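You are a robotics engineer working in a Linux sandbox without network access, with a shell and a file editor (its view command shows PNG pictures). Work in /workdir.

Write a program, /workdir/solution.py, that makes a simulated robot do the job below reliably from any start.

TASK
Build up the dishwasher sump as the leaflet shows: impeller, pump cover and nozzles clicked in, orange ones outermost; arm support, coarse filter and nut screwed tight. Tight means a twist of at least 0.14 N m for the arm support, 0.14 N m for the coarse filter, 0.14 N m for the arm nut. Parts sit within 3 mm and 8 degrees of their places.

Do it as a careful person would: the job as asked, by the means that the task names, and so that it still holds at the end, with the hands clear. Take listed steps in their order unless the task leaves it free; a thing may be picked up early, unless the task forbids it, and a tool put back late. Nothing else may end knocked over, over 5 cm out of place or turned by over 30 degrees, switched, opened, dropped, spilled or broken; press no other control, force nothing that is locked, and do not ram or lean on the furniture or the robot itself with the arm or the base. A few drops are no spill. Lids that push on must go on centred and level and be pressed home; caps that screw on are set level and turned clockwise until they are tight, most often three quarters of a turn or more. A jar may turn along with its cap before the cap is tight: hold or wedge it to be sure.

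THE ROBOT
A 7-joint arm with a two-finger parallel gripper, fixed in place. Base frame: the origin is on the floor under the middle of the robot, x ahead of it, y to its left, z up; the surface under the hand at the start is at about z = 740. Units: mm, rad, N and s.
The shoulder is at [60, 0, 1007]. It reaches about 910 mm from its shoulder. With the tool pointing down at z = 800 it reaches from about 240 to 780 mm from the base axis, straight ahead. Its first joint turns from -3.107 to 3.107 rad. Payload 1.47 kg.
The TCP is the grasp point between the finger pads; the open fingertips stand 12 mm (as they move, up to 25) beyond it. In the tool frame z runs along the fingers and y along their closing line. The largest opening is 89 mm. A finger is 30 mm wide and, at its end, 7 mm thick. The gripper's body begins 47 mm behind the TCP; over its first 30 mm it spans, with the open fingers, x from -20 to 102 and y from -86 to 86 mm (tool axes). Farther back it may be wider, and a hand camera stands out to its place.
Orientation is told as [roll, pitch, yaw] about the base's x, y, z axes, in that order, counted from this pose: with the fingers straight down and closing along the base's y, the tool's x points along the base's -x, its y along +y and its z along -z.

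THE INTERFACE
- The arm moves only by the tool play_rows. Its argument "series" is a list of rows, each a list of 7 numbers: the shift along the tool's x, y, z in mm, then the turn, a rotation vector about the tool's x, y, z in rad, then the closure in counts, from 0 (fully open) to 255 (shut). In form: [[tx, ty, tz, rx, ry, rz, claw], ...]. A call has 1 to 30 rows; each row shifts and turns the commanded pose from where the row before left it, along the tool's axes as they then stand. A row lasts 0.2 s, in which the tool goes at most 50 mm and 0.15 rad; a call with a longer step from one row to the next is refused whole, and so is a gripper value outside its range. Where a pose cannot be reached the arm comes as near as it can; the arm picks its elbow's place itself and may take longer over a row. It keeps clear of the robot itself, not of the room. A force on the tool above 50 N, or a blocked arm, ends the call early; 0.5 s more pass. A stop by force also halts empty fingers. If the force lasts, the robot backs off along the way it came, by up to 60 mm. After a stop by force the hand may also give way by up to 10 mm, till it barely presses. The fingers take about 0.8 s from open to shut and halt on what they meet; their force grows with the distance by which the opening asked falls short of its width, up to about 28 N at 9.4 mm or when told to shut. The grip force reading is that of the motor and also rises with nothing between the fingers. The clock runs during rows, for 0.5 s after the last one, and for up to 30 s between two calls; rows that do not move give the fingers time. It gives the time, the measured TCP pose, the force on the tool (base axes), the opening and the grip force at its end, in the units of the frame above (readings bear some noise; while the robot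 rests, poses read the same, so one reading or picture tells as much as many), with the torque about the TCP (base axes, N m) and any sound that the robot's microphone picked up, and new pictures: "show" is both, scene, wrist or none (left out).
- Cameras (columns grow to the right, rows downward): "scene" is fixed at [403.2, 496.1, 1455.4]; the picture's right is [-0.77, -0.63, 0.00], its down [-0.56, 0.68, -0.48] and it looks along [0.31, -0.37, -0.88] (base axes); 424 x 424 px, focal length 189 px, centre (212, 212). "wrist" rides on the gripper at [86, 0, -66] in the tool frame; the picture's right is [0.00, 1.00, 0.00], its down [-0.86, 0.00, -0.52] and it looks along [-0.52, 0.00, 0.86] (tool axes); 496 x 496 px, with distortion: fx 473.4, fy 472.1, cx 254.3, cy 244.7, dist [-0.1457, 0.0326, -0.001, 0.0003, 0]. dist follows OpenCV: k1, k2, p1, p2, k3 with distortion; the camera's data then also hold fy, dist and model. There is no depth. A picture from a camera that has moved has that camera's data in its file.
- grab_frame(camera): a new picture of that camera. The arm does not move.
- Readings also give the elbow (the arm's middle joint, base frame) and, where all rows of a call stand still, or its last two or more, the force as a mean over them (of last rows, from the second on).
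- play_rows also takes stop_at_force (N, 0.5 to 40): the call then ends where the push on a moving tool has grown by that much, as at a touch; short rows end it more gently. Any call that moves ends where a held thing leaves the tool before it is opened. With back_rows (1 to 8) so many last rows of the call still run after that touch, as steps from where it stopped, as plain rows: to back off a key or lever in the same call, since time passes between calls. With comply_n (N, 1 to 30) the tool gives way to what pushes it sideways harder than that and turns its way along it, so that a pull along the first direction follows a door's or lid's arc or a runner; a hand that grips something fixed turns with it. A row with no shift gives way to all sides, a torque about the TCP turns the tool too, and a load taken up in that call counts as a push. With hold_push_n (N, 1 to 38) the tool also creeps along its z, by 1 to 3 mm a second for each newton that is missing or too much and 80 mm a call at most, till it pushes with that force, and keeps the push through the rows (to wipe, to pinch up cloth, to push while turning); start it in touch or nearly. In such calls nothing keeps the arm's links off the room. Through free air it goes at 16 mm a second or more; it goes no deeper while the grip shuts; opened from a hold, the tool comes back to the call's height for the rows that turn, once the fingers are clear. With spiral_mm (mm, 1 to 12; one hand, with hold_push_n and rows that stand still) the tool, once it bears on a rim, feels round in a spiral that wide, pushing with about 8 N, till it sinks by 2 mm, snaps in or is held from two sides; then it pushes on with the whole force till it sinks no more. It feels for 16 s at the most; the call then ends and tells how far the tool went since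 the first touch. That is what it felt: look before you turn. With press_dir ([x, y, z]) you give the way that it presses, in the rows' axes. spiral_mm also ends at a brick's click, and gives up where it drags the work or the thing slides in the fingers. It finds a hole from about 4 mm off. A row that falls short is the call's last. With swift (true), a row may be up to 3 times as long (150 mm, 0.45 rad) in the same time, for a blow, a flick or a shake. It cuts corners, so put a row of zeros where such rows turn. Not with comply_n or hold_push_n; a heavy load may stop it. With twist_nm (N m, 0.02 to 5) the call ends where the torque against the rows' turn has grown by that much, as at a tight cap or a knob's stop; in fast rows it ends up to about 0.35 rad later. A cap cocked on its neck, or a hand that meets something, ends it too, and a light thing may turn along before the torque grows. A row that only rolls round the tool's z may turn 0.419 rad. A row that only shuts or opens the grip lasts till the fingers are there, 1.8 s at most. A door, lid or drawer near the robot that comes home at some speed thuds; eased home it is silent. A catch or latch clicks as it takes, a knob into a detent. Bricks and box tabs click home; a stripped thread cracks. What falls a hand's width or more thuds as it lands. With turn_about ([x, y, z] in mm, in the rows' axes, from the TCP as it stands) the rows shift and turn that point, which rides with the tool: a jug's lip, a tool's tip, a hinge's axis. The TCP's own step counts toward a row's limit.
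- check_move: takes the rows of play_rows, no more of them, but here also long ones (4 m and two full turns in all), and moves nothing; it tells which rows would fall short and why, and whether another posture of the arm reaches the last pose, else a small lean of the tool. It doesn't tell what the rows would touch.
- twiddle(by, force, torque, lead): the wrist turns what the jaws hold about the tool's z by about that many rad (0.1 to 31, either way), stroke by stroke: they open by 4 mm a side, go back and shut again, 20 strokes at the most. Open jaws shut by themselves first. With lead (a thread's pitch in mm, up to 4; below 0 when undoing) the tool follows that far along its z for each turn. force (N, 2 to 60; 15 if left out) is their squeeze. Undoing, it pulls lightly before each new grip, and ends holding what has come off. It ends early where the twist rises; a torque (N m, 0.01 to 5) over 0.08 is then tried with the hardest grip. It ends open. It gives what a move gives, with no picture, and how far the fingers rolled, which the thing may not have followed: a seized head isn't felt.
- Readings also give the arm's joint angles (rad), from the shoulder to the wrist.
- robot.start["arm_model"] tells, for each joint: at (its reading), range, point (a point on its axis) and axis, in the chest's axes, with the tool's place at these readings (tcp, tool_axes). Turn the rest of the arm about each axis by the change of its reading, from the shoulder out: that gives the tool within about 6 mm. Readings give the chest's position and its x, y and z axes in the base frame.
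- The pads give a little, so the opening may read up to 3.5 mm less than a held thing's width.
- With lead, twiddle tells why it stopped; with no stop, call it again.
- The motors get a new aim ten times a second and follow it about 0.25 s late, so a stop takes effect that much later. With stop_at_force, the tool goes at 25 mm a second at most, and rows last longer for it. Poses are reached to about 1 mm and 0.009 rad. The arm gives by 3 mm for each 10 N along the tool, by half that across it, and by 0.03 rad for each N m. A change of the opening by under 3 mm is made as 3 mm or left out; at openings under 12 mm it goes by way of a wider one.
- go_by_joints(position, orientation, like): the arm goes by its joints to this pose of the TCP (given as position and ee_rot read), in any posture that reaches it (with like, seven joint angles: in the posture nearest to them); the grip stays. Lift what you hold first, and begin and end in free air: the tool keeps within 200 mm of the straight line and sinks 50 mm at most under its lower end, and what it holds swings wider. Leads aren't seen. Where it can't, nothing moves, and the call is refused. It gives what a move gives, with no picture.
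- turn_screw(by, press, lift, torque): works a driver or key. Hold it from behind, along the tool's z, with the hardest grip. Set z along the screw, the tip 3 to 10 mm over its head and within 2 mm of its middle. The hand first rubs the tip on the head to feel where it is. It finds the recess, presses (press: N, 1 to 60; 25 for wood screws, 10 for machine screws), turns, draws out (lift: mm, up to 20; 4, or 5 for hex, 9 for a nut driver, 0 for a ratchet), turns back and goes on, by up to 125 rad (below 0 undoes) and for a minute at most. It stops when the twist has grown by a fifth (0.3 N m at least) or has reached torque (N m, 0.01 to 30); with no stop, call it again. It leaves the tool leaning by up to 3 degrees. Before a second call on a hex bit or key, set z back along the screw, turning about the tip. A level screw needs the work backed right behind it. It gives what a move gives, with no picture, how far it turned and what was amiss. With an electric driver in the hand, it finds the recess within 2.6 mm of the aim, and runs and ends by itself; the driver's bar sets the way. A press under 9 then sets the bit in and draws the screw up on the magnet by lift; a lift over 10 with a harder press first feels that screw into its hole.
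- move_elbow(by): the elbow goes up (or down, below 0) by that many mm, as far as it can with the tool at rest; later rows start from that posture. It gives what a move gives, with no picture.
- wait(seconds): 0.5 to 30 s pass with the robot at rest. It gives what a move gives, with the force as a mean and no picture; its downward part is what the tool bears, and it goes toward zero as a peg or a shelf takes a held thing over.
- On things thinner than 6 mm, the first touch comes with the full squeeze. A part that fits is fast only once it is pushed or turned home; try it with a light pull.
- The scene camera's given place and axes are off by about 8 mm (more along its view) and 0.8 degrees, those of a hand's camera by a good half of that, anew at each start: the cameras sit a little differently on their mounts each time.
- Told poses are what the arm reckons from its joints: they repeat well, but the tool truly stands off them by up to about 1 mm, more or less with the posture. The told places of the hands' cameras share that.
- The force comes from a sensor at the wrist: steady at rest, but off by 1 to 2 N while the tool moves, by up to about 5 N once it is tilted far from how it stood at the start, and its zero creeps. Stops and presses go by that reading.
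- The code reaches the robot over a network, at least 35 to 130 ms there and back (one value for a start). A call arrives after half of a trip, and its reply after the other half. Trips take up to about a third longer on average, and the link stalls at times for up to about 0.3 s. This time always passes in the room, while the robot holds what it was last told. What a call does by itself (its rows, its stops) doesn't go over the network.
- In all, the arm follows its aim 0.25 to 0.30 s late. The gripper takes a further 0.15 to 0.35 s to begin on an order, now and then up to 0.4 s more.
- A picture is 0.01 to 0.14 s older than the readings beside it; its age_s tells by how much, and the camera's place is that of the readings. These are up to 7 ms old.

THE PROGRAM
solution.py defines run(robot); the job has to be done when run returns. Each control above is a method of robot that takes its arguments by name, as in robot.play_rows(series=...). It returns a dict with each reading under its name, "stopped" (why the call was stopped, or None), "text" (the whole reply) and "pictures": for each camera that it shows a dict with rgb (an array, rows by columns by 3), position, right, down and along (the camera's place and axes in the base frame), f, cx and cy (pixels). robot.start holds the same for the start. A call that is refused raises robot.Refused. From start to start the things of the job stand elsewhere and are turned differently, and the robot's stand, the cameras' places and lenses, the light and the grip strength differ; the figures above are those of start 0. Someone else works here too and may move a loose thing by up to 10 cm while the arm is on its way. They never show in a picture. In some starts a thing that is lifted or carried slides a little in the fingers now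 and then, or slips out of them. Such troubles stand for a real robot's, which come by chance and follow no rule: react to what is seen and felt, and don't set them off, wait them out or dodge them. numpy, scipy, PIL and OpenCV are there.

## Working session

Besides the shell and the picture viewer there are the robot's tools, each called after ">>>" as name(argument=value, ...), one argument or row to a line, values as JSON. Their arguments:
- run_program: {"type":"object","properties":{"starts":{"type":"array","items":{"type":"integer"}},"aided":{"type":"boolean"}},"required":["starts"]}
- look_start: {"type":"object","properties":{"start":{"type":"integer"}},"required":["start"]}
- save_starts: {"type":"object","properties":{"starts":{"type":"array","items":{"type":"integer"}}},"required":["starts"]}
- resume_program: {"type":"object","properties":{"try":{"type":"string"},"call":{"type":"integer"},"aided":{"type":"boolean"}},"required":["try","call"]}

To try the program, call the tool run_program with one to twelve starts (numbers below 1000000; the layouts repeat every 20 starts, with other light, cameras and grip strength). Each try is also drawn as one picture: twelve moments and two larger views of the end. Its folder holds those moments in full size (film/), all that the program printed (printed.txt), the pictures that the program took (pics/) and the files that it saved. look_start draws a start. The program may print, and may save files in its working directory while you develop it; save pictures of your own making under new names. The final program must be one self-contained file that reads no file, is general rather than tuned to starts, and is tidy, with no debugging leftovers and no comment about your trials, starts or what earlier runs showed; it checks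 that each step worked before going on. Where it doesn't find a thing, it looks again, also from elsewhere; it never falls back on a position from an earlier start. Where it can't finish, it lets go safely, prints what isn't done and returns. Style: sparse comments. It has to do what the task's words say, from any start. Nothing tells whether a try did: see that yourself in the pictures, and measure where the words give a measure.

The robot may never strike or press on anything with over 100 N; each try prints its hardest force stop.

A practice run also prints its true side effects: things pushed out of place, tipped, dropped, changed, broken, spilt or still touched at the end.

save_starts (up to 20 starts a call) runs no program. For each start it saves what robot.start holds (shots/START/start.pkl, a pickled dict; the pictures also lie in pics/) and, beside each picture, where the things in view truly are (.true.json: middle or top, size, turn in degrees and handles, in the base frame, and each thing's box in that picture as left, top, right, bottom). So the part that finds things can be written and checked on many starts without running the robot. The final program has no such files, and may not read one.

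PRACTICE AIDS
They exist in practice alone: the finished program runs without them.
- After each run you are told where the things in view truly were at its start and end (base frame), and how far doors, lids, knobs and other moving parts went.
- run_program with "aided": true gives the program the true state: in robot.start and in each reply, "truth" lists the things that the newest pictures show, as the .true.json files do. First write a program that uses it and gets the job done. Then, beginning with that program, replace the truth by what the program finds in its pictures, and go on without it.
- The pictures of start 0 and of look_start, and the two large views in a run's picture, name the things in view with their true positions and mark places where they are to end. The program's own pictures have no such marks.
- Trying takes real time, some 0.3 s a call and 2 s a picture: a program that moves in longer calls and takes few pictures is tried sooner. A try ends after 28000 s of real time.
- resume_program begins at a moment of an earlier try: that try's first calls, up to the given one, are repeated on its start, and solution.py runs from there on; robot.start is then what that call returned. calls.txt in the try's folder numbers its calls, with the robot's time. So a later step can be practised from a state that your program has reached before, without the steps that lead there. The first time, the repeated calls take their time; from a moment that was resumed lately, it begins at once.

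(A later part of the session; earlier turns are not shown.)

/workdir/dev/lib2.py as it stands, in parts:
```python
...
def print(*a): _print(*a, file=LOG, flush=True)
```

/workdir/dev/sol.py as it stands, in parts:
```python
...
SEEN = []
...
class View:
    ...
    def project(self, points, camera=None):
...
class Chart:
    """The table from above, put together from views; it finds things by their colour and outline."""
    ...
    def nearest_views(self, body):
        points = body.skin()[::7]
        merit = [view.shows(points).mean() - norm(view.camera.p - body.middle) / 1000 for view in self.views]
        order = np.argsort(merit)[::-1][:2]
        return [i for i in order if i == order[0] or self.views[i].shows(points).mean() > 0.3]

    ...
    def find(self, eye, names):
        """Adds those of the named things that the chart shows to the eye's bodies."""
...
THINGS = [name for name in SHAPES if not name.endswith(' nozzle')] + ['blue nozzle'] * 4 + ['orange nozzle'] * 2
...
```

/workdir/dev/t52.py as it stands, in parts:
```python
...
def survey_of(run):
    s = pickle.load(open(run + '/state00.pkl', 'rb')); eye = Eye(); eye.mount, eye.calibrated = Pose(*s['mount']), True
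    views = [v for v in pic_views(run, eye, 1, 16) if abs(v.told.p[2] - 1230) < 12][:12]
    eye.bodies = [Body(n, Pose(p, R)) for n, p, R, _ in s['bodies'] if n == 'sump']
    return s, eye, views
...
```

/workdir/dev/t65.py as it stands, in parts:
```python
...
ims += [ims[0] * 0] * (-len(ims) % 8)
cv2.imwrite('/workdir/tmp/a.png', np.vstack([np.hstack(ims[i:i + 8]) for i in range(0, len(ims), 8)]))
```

```bash
cd /workdir/dev; cat src/a_base.py src/b_shapes.py
```

```text
"""Builds up the dishwasher sump in the order of its leaflet.

Parts are found by colour and measured by fitting their edges in wrist pictures.
Lengths are in mm, angles in rad.
"""
import contextlib
import functools
import itertools
from typing import NamedTuple

import cv2
import numpy as np
from scipy.ndimage import distance_transform_edt, maximum_filter
from scipy.spatial import cKDTree
from scipy.spatial.transform import Rotation

TABLE = 740.0
X, Y, Z = np.eye(3)
DOWN = np.diag([-1.0, 1.0, -1.0])
norm = np.linalg.norm


class Trouble(Exception):
    """A step did not work out."""


class Refusal(Trouble):
    """The robot refused a call."""


def turn(vector):
    return cv2.Rodrigues(np.asarray(vector, float))[0]


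def rotvec(R):
    return cv2.Rodrigues(np.ascontiguousarray(R))[0].ravel()


def wrap(angle, period=2 * np.pi):
    return (angle + period / 2) % period - period / 2


def ramp(value, start, end):
    return np.clip((value - start) / (end - start), 0, 1)


def flat(angle):
    return np.array([np.cos(angle), np.sin(angle), 0.0])


def bearing(vector):
    return np.arctan2(vector[1], vector[0])


def between(a, b):
    return np.arctan2(norm(np.cross(a, b)), a @ b)


def swing(a, b):
    """The least rotation that takes direction a to direction b."""
    axis = np.cross(a, b)
    return turn(axis / norm(axis) * between(a, b)) if norm(axis) > 1e-9 else np.eye(3)


def hand(heading, lean=0.0):
    """Tool axes with the camera on the side of heading and the fingers leaning that way."""
    return turn(Z * (heading - np.pi)) @ turn(Y * lean) @ DOWN


class Pose:
    def __init__(self, p=(0, 0, 0), R=np.eye(3)):
        self.p, self.R = np.array(p, float), R

    def __matmul__(self, other):
        return Pose(self.out(other.p), self.R @ other.R)

    def __add__(self, shift):
        return Pose(self.p + shift, self.R)

    def inverse(self):
        return Pose(-self.p @ self.R, self.R.T)

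    def out(self, points):
        return points @ self.R.T + self.p

    def into(self, points):
        return (points - self.p) @ self.R

    def turned(self, R, pivot):
        return Pose(R @ (self.p - pivot) + pivot, R @ self.R)

    def back(self, distance):
        return self + -distance * self.R[:, 2]

    @property
    def axis(self):
        return self.R[:, 2]

    @property
    def yaw(self):
        return bearing(self.R[:, 0])


def gap(points, others):
    return cKDTree(others).query(points)[0].min()
class Sweep:
    """An (r, z) outline swept round a rectangular core; a solid of revolution if there is none."""
    CELL = 0.2

    def __init__(self, outline, at=(0, 0), core=(0, 0), taper=0.0):
        self.outline = np.array(outline, float)
        self.at, self.core, self.taper = np.array(at, float), np.array(core, float), taper
        self.corner = np.array([0, self.outline[:, 1].min() - 2])
        cells = (self.outline - self.corner) / self.CELL
        mask = np.zeros(cells.max(0).astype(int)[::-1] + 12, np.uint8)
        cv2.fillPoly(mask, [np.round(cells * 16).astype(np.int32)], 1, shift=4)
        self.depth = self.CELL * (cv2.distanceTransform(mask, cv2.DIST_L2, 3)
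                                  - cv2.distanceTransform(1 - mask, cv2.DIST_L2, 3))

    def inside(self, points):
        """How deep the points lie in the solid."""
        x, y = np.abs(points[..., 0] - self.at[0]), np.abs(points[..., 1] - self.at[1])
        r = np.hypot(np.maximum(x - self.core[0], 0), np.maximum(y - self.core[1] + self.taper * x, 0))
        rows, columns = self.depth.shape
        return self.depth[np.clip((points[..., 2] - self.corner[1]) / self.CELL + 0.5, 0, rows - 1).astype(int),
                          np.minimum(r / self.CELL + 0.5, columns - 1).astype(int)]

    def loop(self, r, z, step):
        """Points and tangents once round the core."""
        a, b = self.core
        arc = np.linspace(0, np.pi / 2, 16)
        quarter = np.vstack([[a + r, 0], np.c_[a + r * np.cos(arc), b - self.taper * a + r * np.sin(arc)], [0, b + r]])
        length = np.r_[0, np.cumsum(norm(np.diff(quarter, axis=0), axis=1) + 1e-6)]
        count = max(2, int(length[-1] / step))
        s = (np.arange(count) + 0.5) / count * length[-1]
        here, ahead = (np.c_[np.interp(s + d, length, quarter[:, 0]), np.interp(s + d, length, quarter[:, 1])]
                       for d in (-0.02, 0.02))
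        way = (ahead - here) / (norm(ahead - here, axis=1)[:, None] + 1e-9)
        return np.vstack([np.c_[here * sign + self.at, np.full(count, z), way * sign, np.zeros(count)]
                          for sign in itertools.product((1, -1), repeat=2)])

    def sides(self):
        return [(a, b) for a, b in zip(self.outline, np.roll(self.outline, -1, 0)) if a[0] or b[0]]

    def edges(self, step):
        return np.vstack([self.loop(r, z, min(step, r / 2 + self.core.max())) for r, z in self.outline if r > 0])

    def limbs(self, eye, step):
        """The lines along which round walls turn away from the eye."""
        lines = [np.zeros((0, 6))]
        sight = eye[:2] - self.at
        for (r, z0), (r1, z1) in self.sides():
            if r == r1 and z1 > z0 + 2 and r < norm(sight) and not self.core.any():
                z = np.linspace(z0 + 0.5, z1 - 0.5, int((z1 - z0) / step) + 2)
                for sign in (1, -1):
                    foot = self.at + r * flat(bearing(sight) + sign * np.arccos(r / norm(sight)))[:2]
                    lines.append(np.c_[np.tile(foot, (len(z), 1)), z, np.tile(Z, (len(z), 1))])
        return np.vstack(lines)

    def skin(self, step, caps=True):
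        rings = [self.loop(r, z, step)[:, :3] for a, b in self.sides() if caps or a[0] == b[0]
                 for r, z in np.linspace(a, b, int(norm(b - a) / step) + 1, endpoint=False)]
        if self.core.any():
            x, y = np.meshgrid(*(np.linspace(-c, c, int(2 * c / step) + 2) for c in self.core))
            top = np.c_[x.ravel() + self.at[0], y.ravel() + self.at[1], np.full(x.size, self.outline[-1, 1])]
            rings.append(top[np.abs(y.ravel()) <= self.core[1] - self.taper * np.abs(x.ravel())])
        return np.vstack(rings)


def block(r, z0, z1, **where):
    return Sweep([(0, z0), (r, z0), (r, z1), (0, z1)], **where)


class Shape:
    """A main solid, less its holes, with fittings. Its origin is the middle of its underside.

    tilts: how its axis can stand when it rests, the usual ways first. period: after what turn it looks the same.
    """

    def __init__(self, colour, main, holes=(), fittings=(), tilts=(0,), period=0.0):
        self.colour, self.main, self.holes, self.fittings = colour, main, holes, fittings
        self.tilts, self.period = np.radians(tilts), period
        size = 2 * (main.core.max() + main.outline[:, 0].max())
        self.step = np.clip(size / 40, 0.8, 3.0)
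        self.skin = self.gather(lambda sweep: sweep.skin(np.clip(size / 25, 2.0, 4.5), sweep not in holes))
        self.lines = self.gather(lambda sweep: sweep.edges(self.step))
        self.low, self.high = self.skin.min(0) - 0.5, self.skin.max(0) + 0.5
        self.height = self.skin[:, 2].max()
        self.middle = Z * self.height / 2
        self.radius = norm(self.skin - self.middle, axis=1).max()
        self.small = self.radius < 17.5

    def gather(self, sample):
        points = sample(self.main)
        for hole in self.holes:
            points = points[hole.inside(points) < -0.3]
        return np.vstack([points] + [sample(sweep) for sweep in (*self.holes, *self.fittings)])

    def solid(self, points):
        full = self.main.inside(points) > 0.45
        for hole in self.holes:
            full[full] = hole.inside(points[full]) < -0.3
        for fitting in self.fittings:
            full |= fitting.inside(points) > 0.45
        return full

    def edges(self, eye):
        return np.vstack([self.lines] + [sweep.limbs(eye, self.step) for sweep in (self.main, *self.fittings)])

    def resting(self, spot, yaw=0.0, tilt=0.0, level=TABLE):
        """Its pose when it rests on a level surface with its middle over the spot."""
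        R = turn(Z * yaw) @ turn(Y * tilt)
        return Pose([*(spot[:2] - (R @ self.middle)[:2]), level - (self.skin @ R[2]).min()], R)

    def all_rests(self, spot, level):
        return [self.resting(spot, yaw, tilt, level) for tilt in self.tilts
                for yaw in np.arange(0, 6.2 if tilt % np.pi else 0.1, np.pi / 4)]


NECK, WELL, PUMP, DRAIN = (65, 0), (-70, 0), (0, -50), (0, 52)
JETS = (50, 95, 140)
NOZZLE = [(0, 0), (3.5, 0), (4.7, 1.6), (4.7, 7.2), (8.4, 7.2), (8.4, 16.2), (5.9, 19.3), (1.8, 19.3), (0, 19.3)]
SHAPES = {
    'sump': Shape(
        'grey', Sweep([(0, 38), (30.2, 38), (30.2, 73), (26.1, 73), (26.1, 66), (19.2, 66), (19.2, 42), (0, 42)],
                      core=(109.8, 59.8)),
        holes=[block(40.75, 4.4, 42, at=WELL), block(23.8, 36.2, 42, at=PUMP), block(9.85, 34.2, 42, at=DRAIN),
               block(33.8, 36.2, 42, at=NECK)],
        fittings=[Sweep([(33.8, 36.2), (36.6, 36.2), (36.6, 50), (33.8, 50)], at=NECK),
                  Sweep([(40.75, 0), (44, 0), (44, 40), (40.75, 40)], at=WELL),
                  Sweep([(0, 4.4), (19, 4.4), (19, 15), (16, 18), (0, 18)], at=WELL),
                  block(4, 36.2, 49, at=NECK), block(2.5, 36.2, 47, at=PUMP)], period=2 * np.pi),
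    'diverter disc': Shape(
        'green', Sweep([(4.4, 0), (32.5, 0), (32.5, 4), (9, 4), (9, 15), (8, 16), (4.4, 16)]),
        holes=[block(6.9, 0, 4, at=21 * flat(a)[:2]) for a in (0, 2 * np.pi / 3)], period=2 * np.pi),
    'check valve': Shape(
        'red', Sweep([(0, 0), (8.2, 0), (9.3, 1.5), (9.3, 7.4), (5.7, 7.4), (5.7, 22.4), (4.3, 23.9), (0, 23.9)]),
        tilts=(0, 101)),
    'impeller': Shape(
        'white', Sweep([(2.8, 0), (19.7, 0), (19.7, 2.4), (7, 2.4), (7, 16.8), (6, 17.7), (2.8, 17.7)])),
    'pump cover': Shape('dark', Sweep([(0, 0), (23.4, 0), (23.4, 23.1), (21.9, 24.6), (0, 24.6)])),
    'arm support': Shape(
        'dark', Sweep([(0, 13.4), (38.8, 13.4), (38.8, 1), (39.9, 0), (42, 0), (42, 16.5), (40.5, 18), (15, 18),
                       (15, 62.8), (10, 62.8), (10, 101), (8.3, 102.7), (4, 102.7), (4, 112), (2.9, 113.3), (0, 113.3)]),
        tilts=(0, 110.8)),
    'filter screen': Shape(
        'grey', block(25, 0, 3, core=(110, 60)),
        holes=[block(16.3, 0, 3, at=NECK), block(40.75, 0, 3, at=WELL)],
        fittings=[Sweep([(40.75, 0), (45, 0), (45, 14), (40.75, 14)], at=WELL), block(1, 3, 17, core=(4, 25))],
        period=2 * np.pi),
    'fine filter': Shape(
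        'grey', Sweep([(36, 0), (39, 0), (39, 76), (40, 76), (40, 86), (36, 86)]), tilts=(0, 90)),
    'coarse filter': Shape(
        'blue', Sweep([(0, 82.8), (21.5, 82.8), (21.5, 0), (24, 0), (24, 82.8), (40.8, 82.8), (40.8, 85.7), (0, 85.7)]),
        fittings=[block(1, 85.7, 101.2, core=(21, 4.4))], tilts=(0, 78), period=np.pi),
    'bearing ring': Shape('white', Sweep([(10.5, 0), (18, 0), (18, 10), (11.5, 10), (10.5, 9)])),
    'spray arm': Shape(
        'grey', block(6, 0, 16, core=(150, 18), taper=0.074),
        holes=[block(10.4, 0, 16)] + [block(5.15, 8.5, 16, at=(side * r, 0)) for r in JETS for side in (1, -1)],
        fittings=[Sweep([(10.4, 16), (19, 16), (19, 20), (10.4, 20)])], period=np.pi),
    'blue nozzle': Shape('blue', Sweep(NOZZLE), tilts=(0, 90, 57, 130, 180)),
    'orange nozzle': Shape('orange', Sweep(NOZZLE), tilts=(0, 90, 57, 130, 180)),
    'thrust washer': Shape('dark', Sweep([(10.7, 0), (16, 0), (16, 7.2), (11.6, 7.2), (10.7, 6.4)])),
    'arm nut': Shape(
        'blue', Sweep([(0, 12), (4.3, 12), (4.3, 0), (14.9, 0), (14.9, 12.8), (12.8, 15.9), (0, 15.9)]), tilts=(0, 90, 180)),
    'nozzle holder': Shape('tan', block(1, 0, 10, core=(64, 41.5)), period=np.pi),
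    'leaflet': Shape('grey', block(1, 0, 8, core=(147.5, 209)), tilts=(60,)),
}


class Body:
    """A thing in the room; it moves along with its carrier, if it has one, and may be screwed fast to it."""

    def __init__(self, name, pose):
        self.name, self.shape = name, SHAPES[name]
        self.carrier, self.local, self.fast = None, pose, False

    @property
    def pose(self):
        return self.carrier.pose @ self.local if self.carrier else self.local

    @pose.setter
    def pose(self, pose):
        self.local = self.carrier.pose.inverse() @ pose if self.carrier else pose

    @property
    def middle(self):
        return self.pose.out(self.shape.middle)

    def ride(self, carrier):
        pose, self.carrier = self.pose, carrier
        self.pose = pose

    def skin(self):
        return self.pose.out(self.shape.skin)
```

```bash
cd /workdir/dev; cat src/c_arm.py src/d_vision.py
```

```text
OPEN = 88.8
CAMERA = Pose([86.5, 0, -65.7], np.array([[0, 1, 0], [-0.856, 0, -0.517], [-0.517, 0, 0.856]]).T)


def fingertip(width):
    """How far the fingertips stand beyond the TCP."""
    return np.sqrt(55 ** 2 - (width / 2 - 9) ** 2) - 30


def hand_boxes(width):
    """Boxes (least corner, greatest corner) round the hand's half with y > 0: three of a finger, then the body."""
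    half, tip = width / 2, fingertip(width)
    return np.array([[[-15, half, tip - 38], [15, half + 7, tip]],
                     [[-11, half + 4, tip - 40], [11, half + 13, tip - 16]],
                     [[-15, half + 2, tip - 56], [15, half + 20, tip - 37]],
                     [[-17, min(half + 2, 16), -100], [17, half + 41, tip - 50]],
                     [[-20, -1, -77], [20, 50, -47]],
                     [[-40, -1, -170], [40, 52, -77]],
                     [[0, -1, -105], [112, 45, -47]]])


class Chain:
    """The arm's kinematics, used to choose postures with the elbow up."""
    WRIST = 247

    def __init__(self, start):
        model = start['arm_model']
        chest = Pose(start['chest position'], np.array(start['chest axes'], float).T)
        self.zero, self.limits = np.array(model['at']), np.array(model['range']) + [0.08, -0.08]
        self.points = chest.out(np.array(model['point'], float))
        axes = np.array(model['axis']) @ chest.R.T
        self.axes = axes / norm(axes, axis=1)[:, None]
        self.tool = chest @ Pose(model['tcp'], Rotation.from_matrix(np.array(model['tool_axes']).T).as_matrix())
        self.base = self.points[0] * [1, 1, 0]

    def forward(self, q):
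        """The tool's pose, and each joint's axis and place."""
        R, shift, axes, points = np.eye(3), np.zeros(3), np.empty((7, 3)), np.empty((7, 3))
        for i in range(7):
            axes[i], points[i] = R @ self.axes[i], R @ self.points[i] + shift
            R = R @ turn(self.axes[i] * (q[i] - self.zero[i]))
            shift = points[i] - R @ self.points[i]
        return Pose(shift, R) @ self.tool, axes, points

    def solve(self, pose, near=None):
        """Joint angles for the pose, or None."""
        wrist = pose.back(self.WRIST).p - self.points[1]
        if not 150 < norm(wrist) < 735:
            return None
        if near is None:
            far = ramp(norm(wrist[:2]), 250, 700)
            near = [bearing(wrist), 1.3 * far - 0.6, 0, 2.6 - 1.5 * far, 0, 1.1, -self.polar(pose)[5]]
        q = np.array(near, float)
        for i in range(45):
            tool, axes, points = self.forward(q)
            error = np.r_[(pose.p - tool.p) / 300, rotvec(pose.R @ tool.R.T)]
            J = np.r_[np.cross(axes, tool.p - points).T / 300, axes.T]
            inverse = J.T @ np.linalg.inv(J @ J.T + 1e-3 * np.eye(6))
            pull = -q * [0, 0, 0.5, 0, 0.08, 0, 0] * (i < 25)
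            step = inverse @ error + pull - inverse @ (J @ pull)
            q += step * min(1, 0.4 / (np.abs(step).max() + 1e-9))
            if np.abs(step).max() < 2e-3:
                break
        within = np.all((q > self.limits[:, 0]) & (q < self.limits[:, 1])) and 0.45 < q[3] < 3.04
        clear_of_pole = q[0] > -0.15 or q[1] > -0.68
        return q if within and clear_of_pole and norm(error) < 3e-3 else None

    def polar(self, pose):
        """The pose as seen from the base: reach, bearing, height, lean (two numbers) and roll."""
        way = pose.p - self.base
        R = turn(-Z * bearing(way)) @ pose.R
        lean = swing(-Z, R[:, 2])
        return np.r_[norm(way[:2]), bearing(way), way[2], rotvec(lean)[:2], bearing(lean.T @ R[:, 0])]

    def placed(self, polar):
        reach, angle, height, *lean, roll = polar
        return Pose(self.base + reach * flat(angle) + Z * height, turn(Z * angle) @ turn([*lean, 0]) @ hand(roll))

    def arc(self, start, end):
        """Poses, half a row apart, that lead round the base from one polar pose to the other."""
        poses = [self.placed(polar) for polar in np.linspace(start, end, 9)]
        steps = [before.inverse() @ after for before, after in zip(poses, poses[1:])]
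        rows = int(8 * max(max(norm(step.p) / 46, norm(rotvec(step.R)) / 0.14) for step in steps)) + 1
        return [self.placed(polar) for polar in np.linspace(start, end, 2 * rows + 1)[1:]]


class Arm:
    """Moves the robot and keeps track of the measured and the commanded pose."""

    def __init__(self, robot):
        self.robot, self.chain, self.heard = robot, Chain(robot.start), ''
        self.read(robot.start)
        self.aim, self.claw = self.pose, 0

    def read(self, reply):
        self.pose = Pose(reply['position'], Rotation.from_euler('xyz', reply['ee_rot']).as_matrix() @ DOWN)
        self.q, self.width = np.array(reply['joint angles']), reply['width']
        self.twist, self.heard = reply['ft_torque'][2], self.heard + str(reply.get('heard', ''))
        self.force = np.array(reply.get('mean force', reply['force']))  #dev
        trace(self, reply)  #dev
        return reply

    def call(self, control, **arguments):
        note_call(control, arguments)  #dev
        try:
            return self.read(getattr(self.robot, control)(**arguments))
        except self.robot.Refused as refusal:
            raise Refusal(f'the robot refused a move ({refusal})') from None

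    def play(self, steps, rest=0, show='none', **options):
        """Plays steps (shift and turn in tool axes), then so many rows at rest."""
        rows = [[*map(float, step), self.claw] for step in [*steps, *np.zeros((rest, 6))]]
        for first in range(0, len(rows), 30):
            reply = self.call('play_rows', series=rows[first:first + 30], **options,
                              show=show if first + 30 >= len(rows) else 'none')
            for row in rows[first:first + 30]:
                self.aim = self.aim @ Pose(row[:3], turn(row[3:6]))
            strayed = norm(self.aim.p - self.pose.p) > 4 or norm(rotvec(self.aim.R.T @ self.pose.R)) > 0.04
            if reply['stopped'] or strayed or 'hold_push_n' in options:
                self.aim = self.pose
                break
        return reply

    def settle(self):
        """At rest in free air the tool stands at its commanded pose, which a push may have shifted."""
        if norm(self.aim.p - self.pose.p) > 1.6 or norm(rotvec(self.aim.R.T @ self.pose.R)) > 0.015:
            self.aim = self.pose

    def follow(self, poses, rest=2, **options):
        steps = [before.inverse() @ after for before, after in zip([self.aim, *poses], poses)]
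        return self.play([np.r_[step.p, rotvec(step.R)] for step in steps], rest, **options)

    def move(self, goal, step=30.0, rest=2, **options):
        """Goes in a straight line."""
        shift, spin = goal.p - self.aim.p, rotvec(goal.R @ self.aim.R.T)
        shares = np.linspace(0, 1, int(max(norm(shift) / step, norm(spin) / 0.12)) + 2)[1:]
        return self.follow([Pose(self.aim.p + s * shift, turn(s * spin) @ self.aim.R) for s in shares], rest, **options)

    def jump(self, goal, q):
        R = goal.R @ DOWN
        angles = [np.arctan2(R[2, 1], R[2, 2]), -np.arcsin(np.clip(R[2, 0], -1, 1)), bearing(R[:, 0])]
        reply = self.call('go_by_joints', position=goal.p.tolist(), orientation=[*map(float, angles)], like=q.tolist())
        self.aim = goal if norm(goal.p - self.pose.p) < 3 else self.pose
        return reply

    def grip(self, width):
        self.claw = int(np.clip(round((OPEN - width) / 0.35), 0, 255)) if width > 0 else 255
        return self.play([], 1)
def slide(direction, spread):
    return np.r_[direction * spread, 0, 0, 0]


def spin(axis, spread):
    return np.r_[0, 0, 0, axis * spread]


def through_box(start, rays, low, high):
    """Where rays enter and leave a box."""
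    rays = np.where(np.abs(rays) < 1e-9, 1e-9, rays)
    a, b = (low - start) / rays, (high - start) / rays
    return np.minimum(a, b).max(-1), np.maximum(a, b).min(-1)


class View:
    """A wrist picture, with the hand as it stood."""

    def __init__(self, picture, tool, width, eye):
        self.rgb, self.tool, self.width, self.eye = picture['rgb'], tool, width, eye
        self.picture, self.truth = picture, TRUTH.get('now')  #dev
        axes = np.array([picture['right'], picture['down'], picture['along']]).T
        self.told = Pose(picture['position'], Rotation.from_matrix(axes).as_matrix())
        self.focal = np.array([picture['f'], picture.get('fy', picture['f'])])
        self.centre = np.array([picture['cx'], picture['cy']])
        self.dist = np.array(picture.get('dist', np.zeros(5)), float)
        self.size = np.array(self.rgb.shape[1::-1])
        self.fields = {}

    def tones(self):
        root = np.sqrt(cv2.GaussianBlur(self.rgb.astype(np.float32), (0, 0), 0.6) + 4)
        light = root.mean(2)
        return np.dstack([light, root[..., 0] - root[..., 2], 1.5 * (root[..., 1] - light)])

    @property
    def camera(self):
        return self.told @ self.eye.mount

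    def project(self, points, camera=None):
        local = (camera or self.camera).into(points)
        depth = np.maximum(local[..., 2], 1.0)
        x, y = local[..., 0] / depth, local[..., 1] / depth
        k1, k2, p1, p2, k3 = self.dist
        r2 = np.minimum(x * x + y * y, 1.0)
        gain = 1 + r2 * (k1 + r2 * (k2 + r2 * k3)) + 2 * p1 * y + 2 * p2 * x
        return np.stack([x * gain + p2 * r2, y * gain + p1 * r2], -1) * self.focal + self.centre

    def rays(self, pixels):
        ideal = cv2.undistortPoints(((pixels - self.centre) / self.focal).reshape(-1, 1, 2), np.eye(3), self.dist)
        return np.c_[ideal[:, 0], np.ones(len(ideal))] @ self.camera.R.T

    def ground(self, pixels, level):
        rays, eye = self.rays(pixels), self.camera.p
        return eye + rays * ((level - eye[2]) / np.minimum(rays[:, 2:], -0.05))

    def shows(self, points, margin=4):
        """Which points are in the picture and not behind a finger."""
        pixels = self.project(points)
        shown = np.all((pixels > margin) & (pixels < self.size - 1 - margin), axis=1)
        start, end = self.tool.into(points), self.tool.into(self.camera.p)
        mirror = np.where(start[:, 1:2] < 0, [1, -1, 1], 1)
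        for low, high in hand_boxes(self.width)[:4]:
            enter, leave = through_box(start * mirror, (end - start) * mirror, low - 0.7, high + 0.7)
            shown &= (enter > leave) | (leave < 0)
        return shown

    def field(self, blur):
        """Edge directions as doubled angles, and edge strength, blurred."""
        if blur not in self.fields:
            dx, dy = (cv2.Sobel(self.tones, cv2.CV_32F, i, 1 - i, scale=1 / 8) for i in (1, 0))
            along, across = (dx * dx - dy * dy).sum(2), 2 * (dx * dy).sum(2)
            strength = np.hypot(along, across)
            field = np.dstack([along, across, strength]) / (strength + 0.04)[..., None]
            self.fields[blur] = cv2.GaussianBlur(field, (0, 0), blur)
        return self.fields[blur]

    def agreement(self, pixels, normals, blur):
        """How much edge runs across the normals at these pixels, and how much there is in all."""
        field = cv2.remap(self.field(blur), pixels.astype(np.float32), None, cv2.INTER_LINEAR)
        nx, ny = normals.T
        return field[..., 0] * (nx * nx - ny * ny) + field[..., 1] * 2 * nx * ny, field[..., 2]

    def nearest_edges(self, pixels, normals, spread):
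        """The offset along each normal to the likeliest edge, and its strength."""
        reach = np.ceil(2 * spread) + 1.5
        t = np.arange(-reach, reach + 0.01, 0.5)
        grid = pixels[:, None] + normals[:, None] * t[:, None]
        side = normals[:, None, ::-1] * [1, -1]
        profile = sum(cv2.remap(self.tones, (grid + k * side).astype(np.float32), None, cv2.INTER_LINEAR,
                                borderMode=cv2.BORDER_REPLICATE) for k in (-1, 0, 1)) / 3
        slope = norm(profile[:, 2:] - profile[:, :-2], axis=2)
        before, peak, after, t = slope[:, :-2], slope[:, 1:-1], slope[:, 2:], t[2:-2]
        offset = t + 0.25 * (before - after) / np.minimum(before - 2 * peak + after, -1e-6)
        merit = ((peak >= before) & (peak > after)) * np.sqrt(peak) * np.exp(-0.5 * (t / spread) ** 2)
        best = np.arange(len(pixels)), merit.argmax(1)
        found = merit[best] > 0
        return offset[best] * found, peak[best] * found


class Eye:
    """Measures bodies by their edges."""
    MARCH = np.linspace(0, 1, 44) ** 1.5

    def __init__(self):
        self.mount, self.calibrated = Pose(), False
        self.bodies = []

    def unhidden(self, points, view, blockers):
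        shown = view.shows(points)
        eye = view.camera.p
        for shape, pose in blockers:
            index = np.flatnonzero(shown)
            start = pose.into(points[index])
            rays = pose.into(eye) - start
            rays /= norm(rays, axis=1)[:, None]
            enter, leave = through_box(start, rays, shape.low, shape.high)
            enter = np.maximum(enter, 0.8)
            met = enter < leave
            if met.any():
                t = enter[met, None] + (leave - enter)[met, None] * self.MARCH
                shown[index[met]] = ~shape.solid(start[met, None] + rays[met, None] * t[..., None]).any(1)
        return shown

    def outline(self, body, pose, view, most=700):
        """The edges that the view should show of the body and of what is fast on it, in the body's frame."""
        eye = pose.into(view.camera.p)
        edges = body.shape.edges(eye)
        for other in self.bodies:
            if other.carrier is body and other.fast:
                more = other.shape.edges(other.local.into(eye))
                edges = np.r_[edges, np.c_[other.local.out(more[:, :3]), more[:, 3:] @ other.local.R.T]]
        edges = edges[view.shows(pose.out(edges[:, :3]))]
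        edges = edges[np.random.default_rng(0).permutation(len(edges))[:2 * most]]
        blockers = [(body.shape, pose)] + [(other.shape, pose @ other.local if other.carrier is body else other.pose)
                                           for other in self.bodies if other is not body]
        return edges[self.unhidden(pose.out(edges[:, :3]), view, blockers)][:most]

    @staticmethod
    def image(edges, pose, view):
        points = pose.out(edges[:, :3])
        pixels = view.project(points)
        way = view.project(points + 0.3 * edges[:, 3:] @ pose.R.T) - pixels
        return points, pixels, way[:, ::-1] * [1, -1] / (norm(way, axis=1)[:, None] + 1e-9)

    @staticmethod
    def moved(body, pose, move):
        return pose.turned(turn(move[3:]), pose.out(body.shape.middle)) + move[:3]

    def search(self, body, pose, view, moves, keep=3):
        """The best poses on a grid that spans the moves, both ways; coarse grids are searched again more finely."""
        edges = self.outline(body, pose, view, 160)
        if len(edges) < 12:
            return [pose]
        pixels = view.project(pose.out(edges[:, :3]))
        spans = np.array([10 * norm(view.project(self.moved(body, pose, 0.1 * move).out(edges[:, :3])) - pixels,
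                                    axis=1).mean() for move in moves])
        blur = next((b for b in (1, 1.5, 2, 3, 4) if np.prod(2 * spans // (1.6 * b) + 1) < 2000 * keep), 6)
        ticks = [np.linspace(-1, 1, 2 * int(span / (1.6 * blur) + 0.5) + 1) * (span > 0.8 * blur) for span in spans]
        grid = np.array(list(itertools.product(*ticks))) @ moves
        scores = np.zeros(len(grid))
        turns, group = np.unique(grid[:, 3:], axis=0, return_inverse=True)
        for i, vector in enumerate(turns):
            members = np.flatnonzero(group.ravel() == i)
            points, _, normals = self.image(edges, self.moved(body, pose, np.r_[0, 0, 0, vector]), view)
            for chunk in np.array_split(members, len(members) // 300 + 1):
                scores[chunk] = view.agreement(view.project(points + grid[chunk, None, :3]), normals, blur)[0].sum(1)
        scores = scores.reshape([len(t) for t in ticks])
        peaks = np.flatnonzero(scores == maximum_filter(scores, 3))
        peaks = peaks[np.argsort(-scores.ravel()[peaks])][:keep]
        poses = [self.moved(body, pose, grid[i]) for i in peaks if i == peaks[0] or scores.flat[i] > 0.7 * scores.max()]
        if blur > 1.5 and keep > 1:
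            finer = moves * np.minimum(2.6 * blur / spans, 1)[:, None]
            poses = [self.search(body, near, view, finer, 1)[0] for near in poses]
        return poses

    def refine(self, body, pose, views, moves, spread, calibrate=False):
        """Fits the pose along the moves, and the camera's mount if asked; gives the pose and the share of edges met."""
        count, unknown = len(moves), len(moves) + 6 * calibrate
        nudges = np.diag([5, 5, 5, 0.01, 0.01, 0.01])
        total, outlines, met = np.zeros(unknown), None, []
        for i, sigma in enumerate(np.r_[np.geomspace(spread, 1, 3 + int(spread)), 1, 0.8]):
            if outlines is None or i % 3 == 2:
                outlines = [self.outline(body, pose, view) for view in views]
            H, g, met = 4 * np.eye(unknown), -4 * total, []
            for view, edges in zip(views, outlines):
                if len(edges) < 12:
                    continue
                points, pixels, normals = self.image(edges, pose, view)
                offset, strength = view.nearest_edges(pixels, normals, sigma)
                shifted = [view.project(self.moved(body, pose, 0.01 * move).out(edges[:, :3])) for move in moves]
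                shifted += [view.project(points, view.camera @ Pose(0.01 * n[:3], turn(0.01 * n[3:])))
                            for n in nudges[:6 * calibrate]]
                J = 100 * ((np.array(shifted) - pixels) * normals).sum(2)
                weight = np.minimum(strength / 0.3, 1) ** 2 / (1 + (2 * offset / sigma) ** 2)
                H += J * weight @ J.T
                g += J @ (weight * offset)
                along, everything = view.agreement(pixels[None], normals, 2)
                met.append(ramp(strength, 0.09, 0.24) * np.exp(-0.5 * (offset / 0.8) ** 2)
                           * ramp(along[0] / (everything[0] + 0.01), 0.0, 0.4))
            step = np.linalg.solve(H, g)
            total += step
            pose = self.moved(body, pose, step[:count] @ moves)
            if calibrate:
                nudge = step[count:] @ nudges
                self.mount = self.mount @ Pose(nudge[:3], turn(nudge[3:]))
        return pose, np.concatenate(met).mean() if met else 0.0

    def fit(self, body, views, moves, pose=None, fine=()):
        """The pose within the moves that suits the views best, and the share of edges met there."""
        starts = self.search(body, pose or body.pose, views[0], np.array(moves))
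        fits = [self.refine(body, start, views, np.array([*moves, *fine]), 2.5) for start in starts]
        return max(fits, key=lambda fit: fit[1])
```

```bash
cd /workdir/dev; cat src/f_plan.py
```

```text
MARGINS = np.array([0, 0.5, 1, 1, 2, 4, 5])
ROOMY = 25.0
FLATTEST, WIDEST = 1.29, 1.8
SLIGHT_LEANS = tuple(np.radians(np.outer([10, 20, 30], [1, -1]).ravel()))
STEEP_LEANS = tuple(np.radians(np.outer([40, 50, 60, 70, 77, 85, 97, 110, 130, 150], [1, -1]).ravel()))


def hand_gap(points, width, most=ROOMY):
    """How far points, in tool axes, keep from the hand."""
    x, y, z = points[:, 0], np.abs(points[:, 1]), points[:, 2]
    for (low, high), margin in zip(hand_boxes(width), MARGINS):
        a, b = low - margin - most, high + margin + most
        near = (x > a[0]) & (x < b[0]) & (y > a[1]) & (y < b[1]) & (z > a[2]) & (z < b[2])
        if near.any():
            close = np.c_[x[near], y[near], z[near]]
            most = min(most, norm(close - np.clip(close, low, high), axis=1).min() - margin)
    return most


def hand_height(tool, width, boxes=None):
    """The height of the lowest corner of the hand, or of its first boxes."""
    up = tool.R[2] * [1, -np.sign(tool.R[2, 1]), 1]
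    return tool.p[2] + ((hand_boxes(width) * up).min(1).sum(1) - 2 * MARGINS)[:boxes].min()


class Space:
    """The room that some things and the table leave for the robot and its load."""

    def __init__(self, bodies, chain, level):
        self.points = np.vstack([body.skin() for body in bodies] + [chain.base])
        self.columns, self.tree = self.points.T.copy(), cKDTree(self.points)
        self.chain, self.level = chain, level

    def round_hand(self, tool, width):
        return hand_gap((tool.R.T @ self.columns).T - tool.p @ tool.R, width)

    def round_points(self, points, radii=0.0):
        distances = self.tree.query(points, distance_upper_bound=np.max(radii) + ROOMY)[0]
        return min(ROOMY, (distances - radii).min())

    def round_links(self, q):
        tool, _, joints = self.chain.forward(q)
        centres = np.vstack([[tool.back(d).p for d in (190, 230, 270)], np.linspace(joints[5], joints[3], 6)])
        radii = np.r_[np.full(3, 55), np.full(6, 80)]
        return min(self.round_points(centres, radii), (centres[:, 2] - radii).min() - self.level)

    def round_tool(self, tool, width, load):
        room = min(self.round_hand(tool, width), hand_height(tool, width) - self.level)
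        if load is None:
            return room
        points = tool.out(load)
        return min(room, self.round_points(points), points[:, 2].min() - self.level)

    def passable(self, poses, width, load):
        """Whether the hand and its load can go through the poses; near the ends they need less room."""
        ends = [(end, min(self.round_tool(end, width, load), 12)) for end in (poses[0], poses[-1])]
        for pose in poses[1:-1]:
            need = min(room - 1.5 + 0.2 * norm((pose.p - end.p)[:2]) + 15 * norm(rotvec(pose.R @ end.R.T))
                       for end, room in ends)
            if self.round_tool(pose, width, load) < min(need, 20):
                return False
        return True

    def reachable(self, poses, q):
        """Whether the arm can follow the poses from this posture."""
        for pose in poses:
            q = self.chain.solve(pose, q)
            if q is None or self.round_links(q) < -5:
                return False
        return True


class Hold(NamedTuple):
    """Where a part can be pinched: its width, between which heights, across which bearing, how far along its x."""
    width: float
    low: float
    high: float
    across: float = None
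    along: float = 0.0

    def opened(self, by):
        return min(self.width + by, OPEN)


HOLDS = {
    'diverter disc': [Hold(18, 5.5, 15)],
    'check valve': [Hold(12, 11, 22)],
    'impeller': [Hold(14, 9.5, 17)],
    'pump cover': [Hold(46.8, 8.5, 23)],
    'arm support': [Hold(30, 22, 62), Hold(20, 64, 100), Hold(84, 1, 17)],
    'filter screen': [Hold(10, 4.5, 17, 0), Hold(52, 4.5, 17, np.pi / 2)],
    'fine filter': [Hold(80, 77.5, 86)],
    'coarse filter': [Hold(11, 87.5, 101, np.pi / 2), Hold(48, 5, 80)],
    'bearing ring': [Hold(36, 2, 10)],
    'spray arm': [Hold(48, 2, 16, np.pi / 2), Hold(39, 16.8, 20), *(Hold(30, 2, 16, np.pi / 2, x) for x in (135, -135))],
    'blue nozzle': [Hold(17, 9.5, 16)],
    'orange nozzle': [Hold(17, 9.5, 16)],
    'thrust washer': [Hold(32, 1.8, 7.4)],
    'arm nut': [Hold(31.5, 2.5, 13)],
}


class Grasp(NamedTuple):
    cost: float
    hold: Hold
    lean: float
    opening: float
    tool: Pose


class Route(NamedTuple):
    """A grasp, and the pose on the table that the body first has to be carried or dragged to, if any."""
    grasp: Grasp
    rest: Pose = None
    dragged: bool = False


def firm_holds(name):
    return HOLDS[name][:2 if name == 'filter screen' else 1]


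def above(tool, hold, floor):
    return all(hand_height(tool, hold.opened(by)) > floor + 1.5 for by in (0, 14))


@functools.cache
def pad_places(name, hold, lean, heading):
    """Tool poses at which the pads bear well, in axes at the hold whose x is the heading; the best come first."""
    R, tip, shape = hand(0, lean), fingertip(hold.width), SHAPES[name]
    skin = (shape.skin - X * hold.along) @ turn(Z * heading)
    line = np.linspace(Z * hold.low, Z * hold.high, 40)
    heights = np.arange(hold.low - 12 * bool(lean), hold.high + 12, max(1, (hold.high - hold.low) / 10))
    places = []
    for height, aside in itertools.product(heights, np.arange(-12, 13, 2) if lean else [0]):
        tool = Pose([aside, 0, height], R).back(tip)
        x, _, z = tool.into(line).T
        touching = (np.abs(x) < 13) & (z < tip - 1.5 * bool(lean) + 0.1) & (z > tip - 28)
        length = touching.mean() * (hold.high - hold.low)
        high_enough = not (shape.small and FLATTEST < abs(lean) < WIDEST) or hand_height(tool, hold.width, 1) > hold.low - 1.5
        if length > min(4.5, 0.45 * (hold.high - hold.low)) and high_enough:
            cost = 8 / min(length, 22) + abs(x[touching].mean()) / 40 + abs(height - shape.height / 2) / 200
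            places.append((cost, tool))
    return [(cost, tool) for cost, tool in sorted(places, key=lambda place: place[0])
            if all(hand_gap(tool.into(skin), hold.opened(by), 2) > 0.7 for by in (2, 14))]


def tipped(shape, grasp, pose):
    """How to let go of a part at a resting pose: the hand cannot lie flat, so a small part is left to settle."""
    if not shape.small:
        return pose
    if pose.axis[2] < 0.98:
        return pose + Z * max(0, pose.out(shape.skin)[:, 2].min() + 2.5 - hand_height(pose @ grasp.tool, grasp.hold.width, 1))
    foot = max(r for r, z in shape.main.outline if z == 0)
    angle = np.clip(abs(grasp.lean) - FLATTEST, 0, 0.6 * np.arctan(foot / shape.skin[:, 2].mean()))
    return pose @ Pose(Z * foot * np.sin(angle), turn(-np.sign(grasp.lean) * angle * grasp.tool.R[:, 1]))


class Planner:
    """Chooses grasps on a body, and places for it on the table."""

    def __init__(self, body, space, table, shunned):
        self.body, self.space, self.table, self.chain, self.shunned = body, space, table, space.chain, shunned

    def access(self, tool, width):
        """The cost of coming to this pose along the tool's axis, and the posture there; None if it is barred."""
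        room = self.space.round_hand(tool, width)
        q = self.chain.solve(tool) if room > 1 else None
        if q is None or self.space.round_links(q) < 0 or any(self.chain.solve(near, q) is None
                                                             for near in (tool.back(80), tool + Z * 45)):
            return None
        room = min(room, *(self.space.round_hand(tool.back(d), width) for d in (22, 45)))
        wrist_reach = norm((tool.back(Chain.WRIST + 60).p - self.chain.base)[:2])
        strain = (ramp(abs(q[6]), 2.2, 2.9) + ramp(q[3], 0.9, 0.45) + ramp(q[3], 2.85, 3.05) + ramp(abs(q[4]), 1.5, 3)
                  + ramp(q[5], -1.2, -1.55) + 0.04 * abs(q[6]) + 2 * ramp(wrist_reach, 330, 170))
        failures = sum(norm(tool.p - bad.p) < 25 and norm(rotvec(tool.R.T @ bad.R)) < 0.4 for bad in self.shunned)
        if room > 1 and failures < 2:
            return 5 / min(room, 15) + between(tool.axis, -Z) ** 2 + strain + 2 * failures, q
        return None

    def blindness(self, tool, pose):
        """How far other things are in the way when the camera looks at the body from over the grasp."""
        sight = np.linspace(pose.out(self.body.shape.middle), tool.back(55).out(CAMERA.p), 24)[2:]
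        return ramp(self.space.round_points(sight), 12, 4)

    def grasp(self, pose, hold, lean, heading, floor):
        """The best grasp from this side that keeps the hand above the floor, if it can be reached."""
        name, frame = self.body.name, Pose(X * hold.along, turn(Z * heading))
        if (pose.R @ frame.R @ hand(0, lean))[2, 2] > -0.35:
            return None
        places = pad_places(name, hold, lean, 0 if hold.across is None else heading)
        cost, tool = next(((cost, frame @ tool) for cost, tool in places if above(pose @ frame @ tool, hold, floor)), (0, None))
        if not tool or hand_gap(tool.into(self.body.shape.skin), hold.opened(7), 2) < 0.5:
            return None
        narrow = self.space.round_hand(pose @ tool, hold.opened(14)) < 5
        opening = hold.opened(7 if narrow else 14)
        access = self.access(pose @ tool, opening)
        if access:
            cost += access[0] + 0.5 * (narrow + HOLDS[name].index(hold)) + 3 * self.blindness(pose @ tool, pose)
            return Grasp(cost, hold, lean, opening, tool)
        return None

    def grasps(self, leans, pose=None, holds=None):
        """The grasps that can be reached, cheapest first; in the sump a shallow one may have to do."""
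        pose, found = pose or self.body.pose, []
        holds = holds or [hold for hold in HOLDS[self.body.name] if not hold.along]
        foot = pose.out(self.body.shape.skin)[:, 2].min()
        for floor in foot + np.array([0, 3, 5, 9, 15] if foot > self.space.level + 25 else [0]):
            for hold, lean in itertools.product(holds, leans):
                keyed = hold.across is not None
                headings = hold.across + np.array([-0.5, 0.5]) * np.pi if keyed else np.radians(range(0, 360, 15))
                found += filter(None, (self.grasp(pose, hold, lean, heading, floor) for heading in headings))
            if found:
                break
        return sorted(found, key=lambda grasp: grasp.cost)

    def places(self, grasp, poses, bias=0.0):
        """(cost, pose) for those poses that the body can be brought to in this grasp; bias favours a low last joint."""
        options = []
        for pose in poses:
            tool = tipped(self.body.shape, grasp, pose) @ grasp.tool
            access = above(tool, grasp.hold, self.space.level) and self.access(tool, grasp.hold.opened(8))
            if access:
                options.append((access[0] + bias * access[1][6], pose))
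        return sorted(options, key=lambda option: option[0])

    def spots(self):
        """Bare places within easy reach, roomy and near ones first."""
        low, high = self.table.min(0), self.table.max(0)
        grid = np.mgrid[low[0]:high[0]:20, low[1]:high[1]:20].reshape(2, -1).T
        reach = norm(grid - self.chain.base[:2], axis=1)
        room = np.minimum(cKDTree(self.space.points[:, :2]).query(grid)[0], [inset(self.table, spot) - 15 for spot in grid])
        cost = (norm(grid - self.body.middle[:2], axis=1) / 400 + np.abs(reach - 490) / 200
                - np.minimum(room, self.body.shape.radius + 55) / 25)
        chosen = []
        for i in np.argsort(cost):
            if 290 < reach[i] < 660 and room[i] > 30 and all(norm(grid[i] - spot) > 45 for spot in chosen):
                chosen.append(grid[i])
        return chosen[:14]

    def room(self, pose):
        return self.space.round_points(pose.out(self.body.shape.skin[::3]))

    def supported(self, pose):
        skin = self.body.shape.skin
        return min(inset(self.table, point) for point in pose.out(skin[::len(skin) // 30])) > 12

    def rests(self, spot, tilt):
        """Resting poses at the spot in which the body keeps clear of the rest."""
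        shape = self.body.shape
        poses = [shape.resting(spot, yaw, tilt, self.space.level) for yaw in np.radians(range(0, 360, 20))]
        return [pose for pose in poses if self.room(pose) > 15 and self.supported(pose)]

    def rest_places(self, grasp, poses):
        """The places among resting poses; a lying body is rolled so that the fingers close level."""
        roll = Pose(R=turn(Z * (np.pi * (grasp.lean < 0) - np.pi / 2 - bearing(grasp.tool.R[:, 1]))))
        return self.places(grasp, [pose if pose.axis[2] > 0.98 else pose @ roll for pose in poses])

    def transfer(self, grasps, tilt, leans, holds=None):
        """A grasp, and a pose on the table to bring the body to, from which it can be taken with one of the leans."""
        rests = [self.rests(spot, tilt) for spot in self.spots()]
        kinds = {(grasp.hold, grasp.lean): grasp for grasp in grasps[::-1]
                 if abs(abs(grasp.lean) - tilt) < (1.2 if tilt else WIDEST)}
        plans = []
        for grasp in sorted(kinds.values(), key=lambda grasp: grasp.cost):
            for rank, poses in enumerate(rests):
                places = self.rest_places(grasp, poses)[:None if tilt else 1]
                found = [(grasp.cost + cost + then.cost + 0.1 * rank, grasp, pose) for cost, pose in places
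                         for then in self.grasps(leans, pose, holds)[:1]]
                plans += found
                if found:
                    break
            if len(plans) > 3:
                break
        return min(plans, key=lambda plan: plan[0], default=(None,))[1:]

    def direct(self, pose, seats):
        """A grasp in which the body can go straight from this pose to one of its seats."""
        shape, name = self.body.shape, self.body.name
        leans = (0, *SLIGHT_LEANS) if shape.radius > 100 else (0,)
        grasps = self.grasps(leans, pose, firm_holds(name))[:12 if shape.period else 1]
        plans = [(grasp.cost + cost, grasp) for grasp in grasps for cost, _ in self.places(grasp, seats)]
        return min(plans, key=lambda plan: plan[0], default=(0, None))[1]

    def haul(self, seats):
        """A weak grasp, and a pose close by to drag the body to, from which it can go on to its seat."""
        start, holds = self.body.pose, HOLDS[self.body.name][1:]
        grasps = self.grasps((0,), holds=holds[:1]) + self.grasps((0, *SLIGHT_LEANS, *STEEP_LEANS[:6]), holds=holds[1:])
        grasps.sort(key=lambda grasp: grasp.cost)
        least = min(self.room(start) - 1, 3)
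        for distance, angle, way in itertools.product((30, 50, 75, 110), (0, 0.25, -0.25), np.radians(range(0, 360, 30))):
            path = [start.turned(turn(Z * angle * share), start.p) + flat(way) * distance * share for share in np.linspace(0, 1, 12)]
            if not (grasps and self.supported(path[-1]) and all(self.room(pose) > least for pose in path)):
                continue
            then = self.direct(path[-1], seats)
            for grasp in grasps if then and then.cost < 4 else []:
                tools = [pose @ grasp.tool for pose in path]
                if (all(self.space.round_hand(tool, grasp.opening) > 1 for tool in tools)
                        and self.space.reachable(tools, self.chain.solve(tools[0]))):
                    return Route(grasp, path[-1], True)
        return None

    def route(self, seats):
        """How to take the body next; None if there is no way."""
        body, tilts = self.body, self.body.shape.tilts
        if body.pose.axis[2] > 0.98:
            if grasp := self.direct(body.pose, seats):
                return Route(grasp)
            on_table = body.pose.p[2] < self.space.level + 3
            if body.name == 'spray arm' and on_table and (route := self.haul(seats)):
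                return route
        grasps = self.grasps((0, *SLIGHT_LEANS, *STEEP_LEANS))
        plan = self.transfer(grasps, 0, (0,), firm_holds(body.name))
        if not plan and len(tilts) > 1:
            plan = self.transfer(grasps, tilts[1], STEEP_LEANS[10:14:2] if body.shape.small else STEEP_LEANS[4:10:2])
        return Route(*plan) if plan else None
```

```bash
cd /workdir/dev; cat /tmp/o1.txt /tmp/o2.txt | awk '/missing/{r=$1} /best other \[.0\.[3-9]/{print r, $0}' | cut -c1-170; echo; cat /tmp/o1.txt /tmp/o2.txt | awk '/missing/{r=$1} /taken \[(0\.[0-9]+, )*0\.[34]/{print r, $0}' | cut -c1-170
```

```text
030_start159     bearing ring taken [0.57] best other ['0.30 on impeller', '0.00 on leaflet']
035_start194     bearing ring taken [0.55] best other ['0.32 on impeller']
035_start197     bearing ring taken [0.62] best other ['0.53 on leaflet', '0.25 on impeller']
035_start207     bearing ring taken [0.73] best other ['0.32 on impeller', '0.03 on arm support']
028_start151     bearing ring taken [0.62] best other ['0.33 on impeller', '0.09 on arm support']
030_start168     bearing ring taken [0.48] best other ['0.30 on impeller']
034_start183     bearing ring taken [0.59] best other ['0.30 on impeller']
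034_start185     bearing ring taken [0.73] best other ['0.31 on impeller']
035_start189     bearing ring taken [0.57] best other ['0.32 on impeller', '0.00 on blue nozzle']

030_start159     pump cover taken [0.43] best other ['0.06 on thrust washer', '0.00 on leaflet']
035_start206     thrust washer taken [0.46] best other ['0.23 on pump cover', '0.11 on pump cover']
035_start207     blue nozzle taken [0.68, 0.66, 0.62, 0.47] best other ['0.00 on arm nut', '0.00 on arm nut']
028_start152     bearing ring taken [0.49] best other ['0.27 on impeller']
030_start161     check valve taken [0.48] best other []
030_start168     thrust washer taken [0.43] best other ['0.14 on pump cover', '0.12 on pump cover']
030_start168     bearing ring taken [0.48] best other ['0.30 on impeller']
034_start184     impeller taken [0.47] best other ['0.16 on bearing ring', '0.00 on leaflet']
035_start189     blue nozzle taken [0.72, 0.69, 0.61, 0.48] best other ['0.09 on arm nut', '0.00 on arm nut']
```

```bash
cd /workdir/dev; cat > t67.py <<'E'
from t52 import *
run = '/workdir/runs/035_start197'
s, eye, views = survey_of(run); SEEN.clear()
chart = Chart(views, s['wood'], s['level']); names = [n for n in THINGS if n != 'sump']
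found = chart.find(eye, names); ims = []
print(chart.table)
for b, m, ok in SEEN:
    if b.name == 'bearing ring':
        print(b.middle, m, ok, b in found)
        if m > 0.4:
            for i in chart.nearest_views(b):
                v = views[i]; c = v.project(b.middle).astype(int); im = cv2.copyMakeBorder(v.rgb[..., ::-1], 60, 60, 60, 60, 0)[c[1]:c[1] + 120, c[0]:c[0] + 120]
                ims.append(cv2.resize(im, (300, 300), interpolation=cv2.INTER_CUBIC))
cv2.imwrite('/workdir/tmp/a.png', np.hstack(ims))
E
python3 t67.py
```

```text
[[ 236.22 -647.22]
 [ 926.22 -647.22]
 [ 926.22  554.78]
 [ 236.22  554.78]]
[355.68 336.89 744.63] 0.6224505955248713 True True
[865.73 222.71 744.63] 0.5274198471283257 False False
[ 556.23 -528.63  744.63] 0.252003200972855 False False
```

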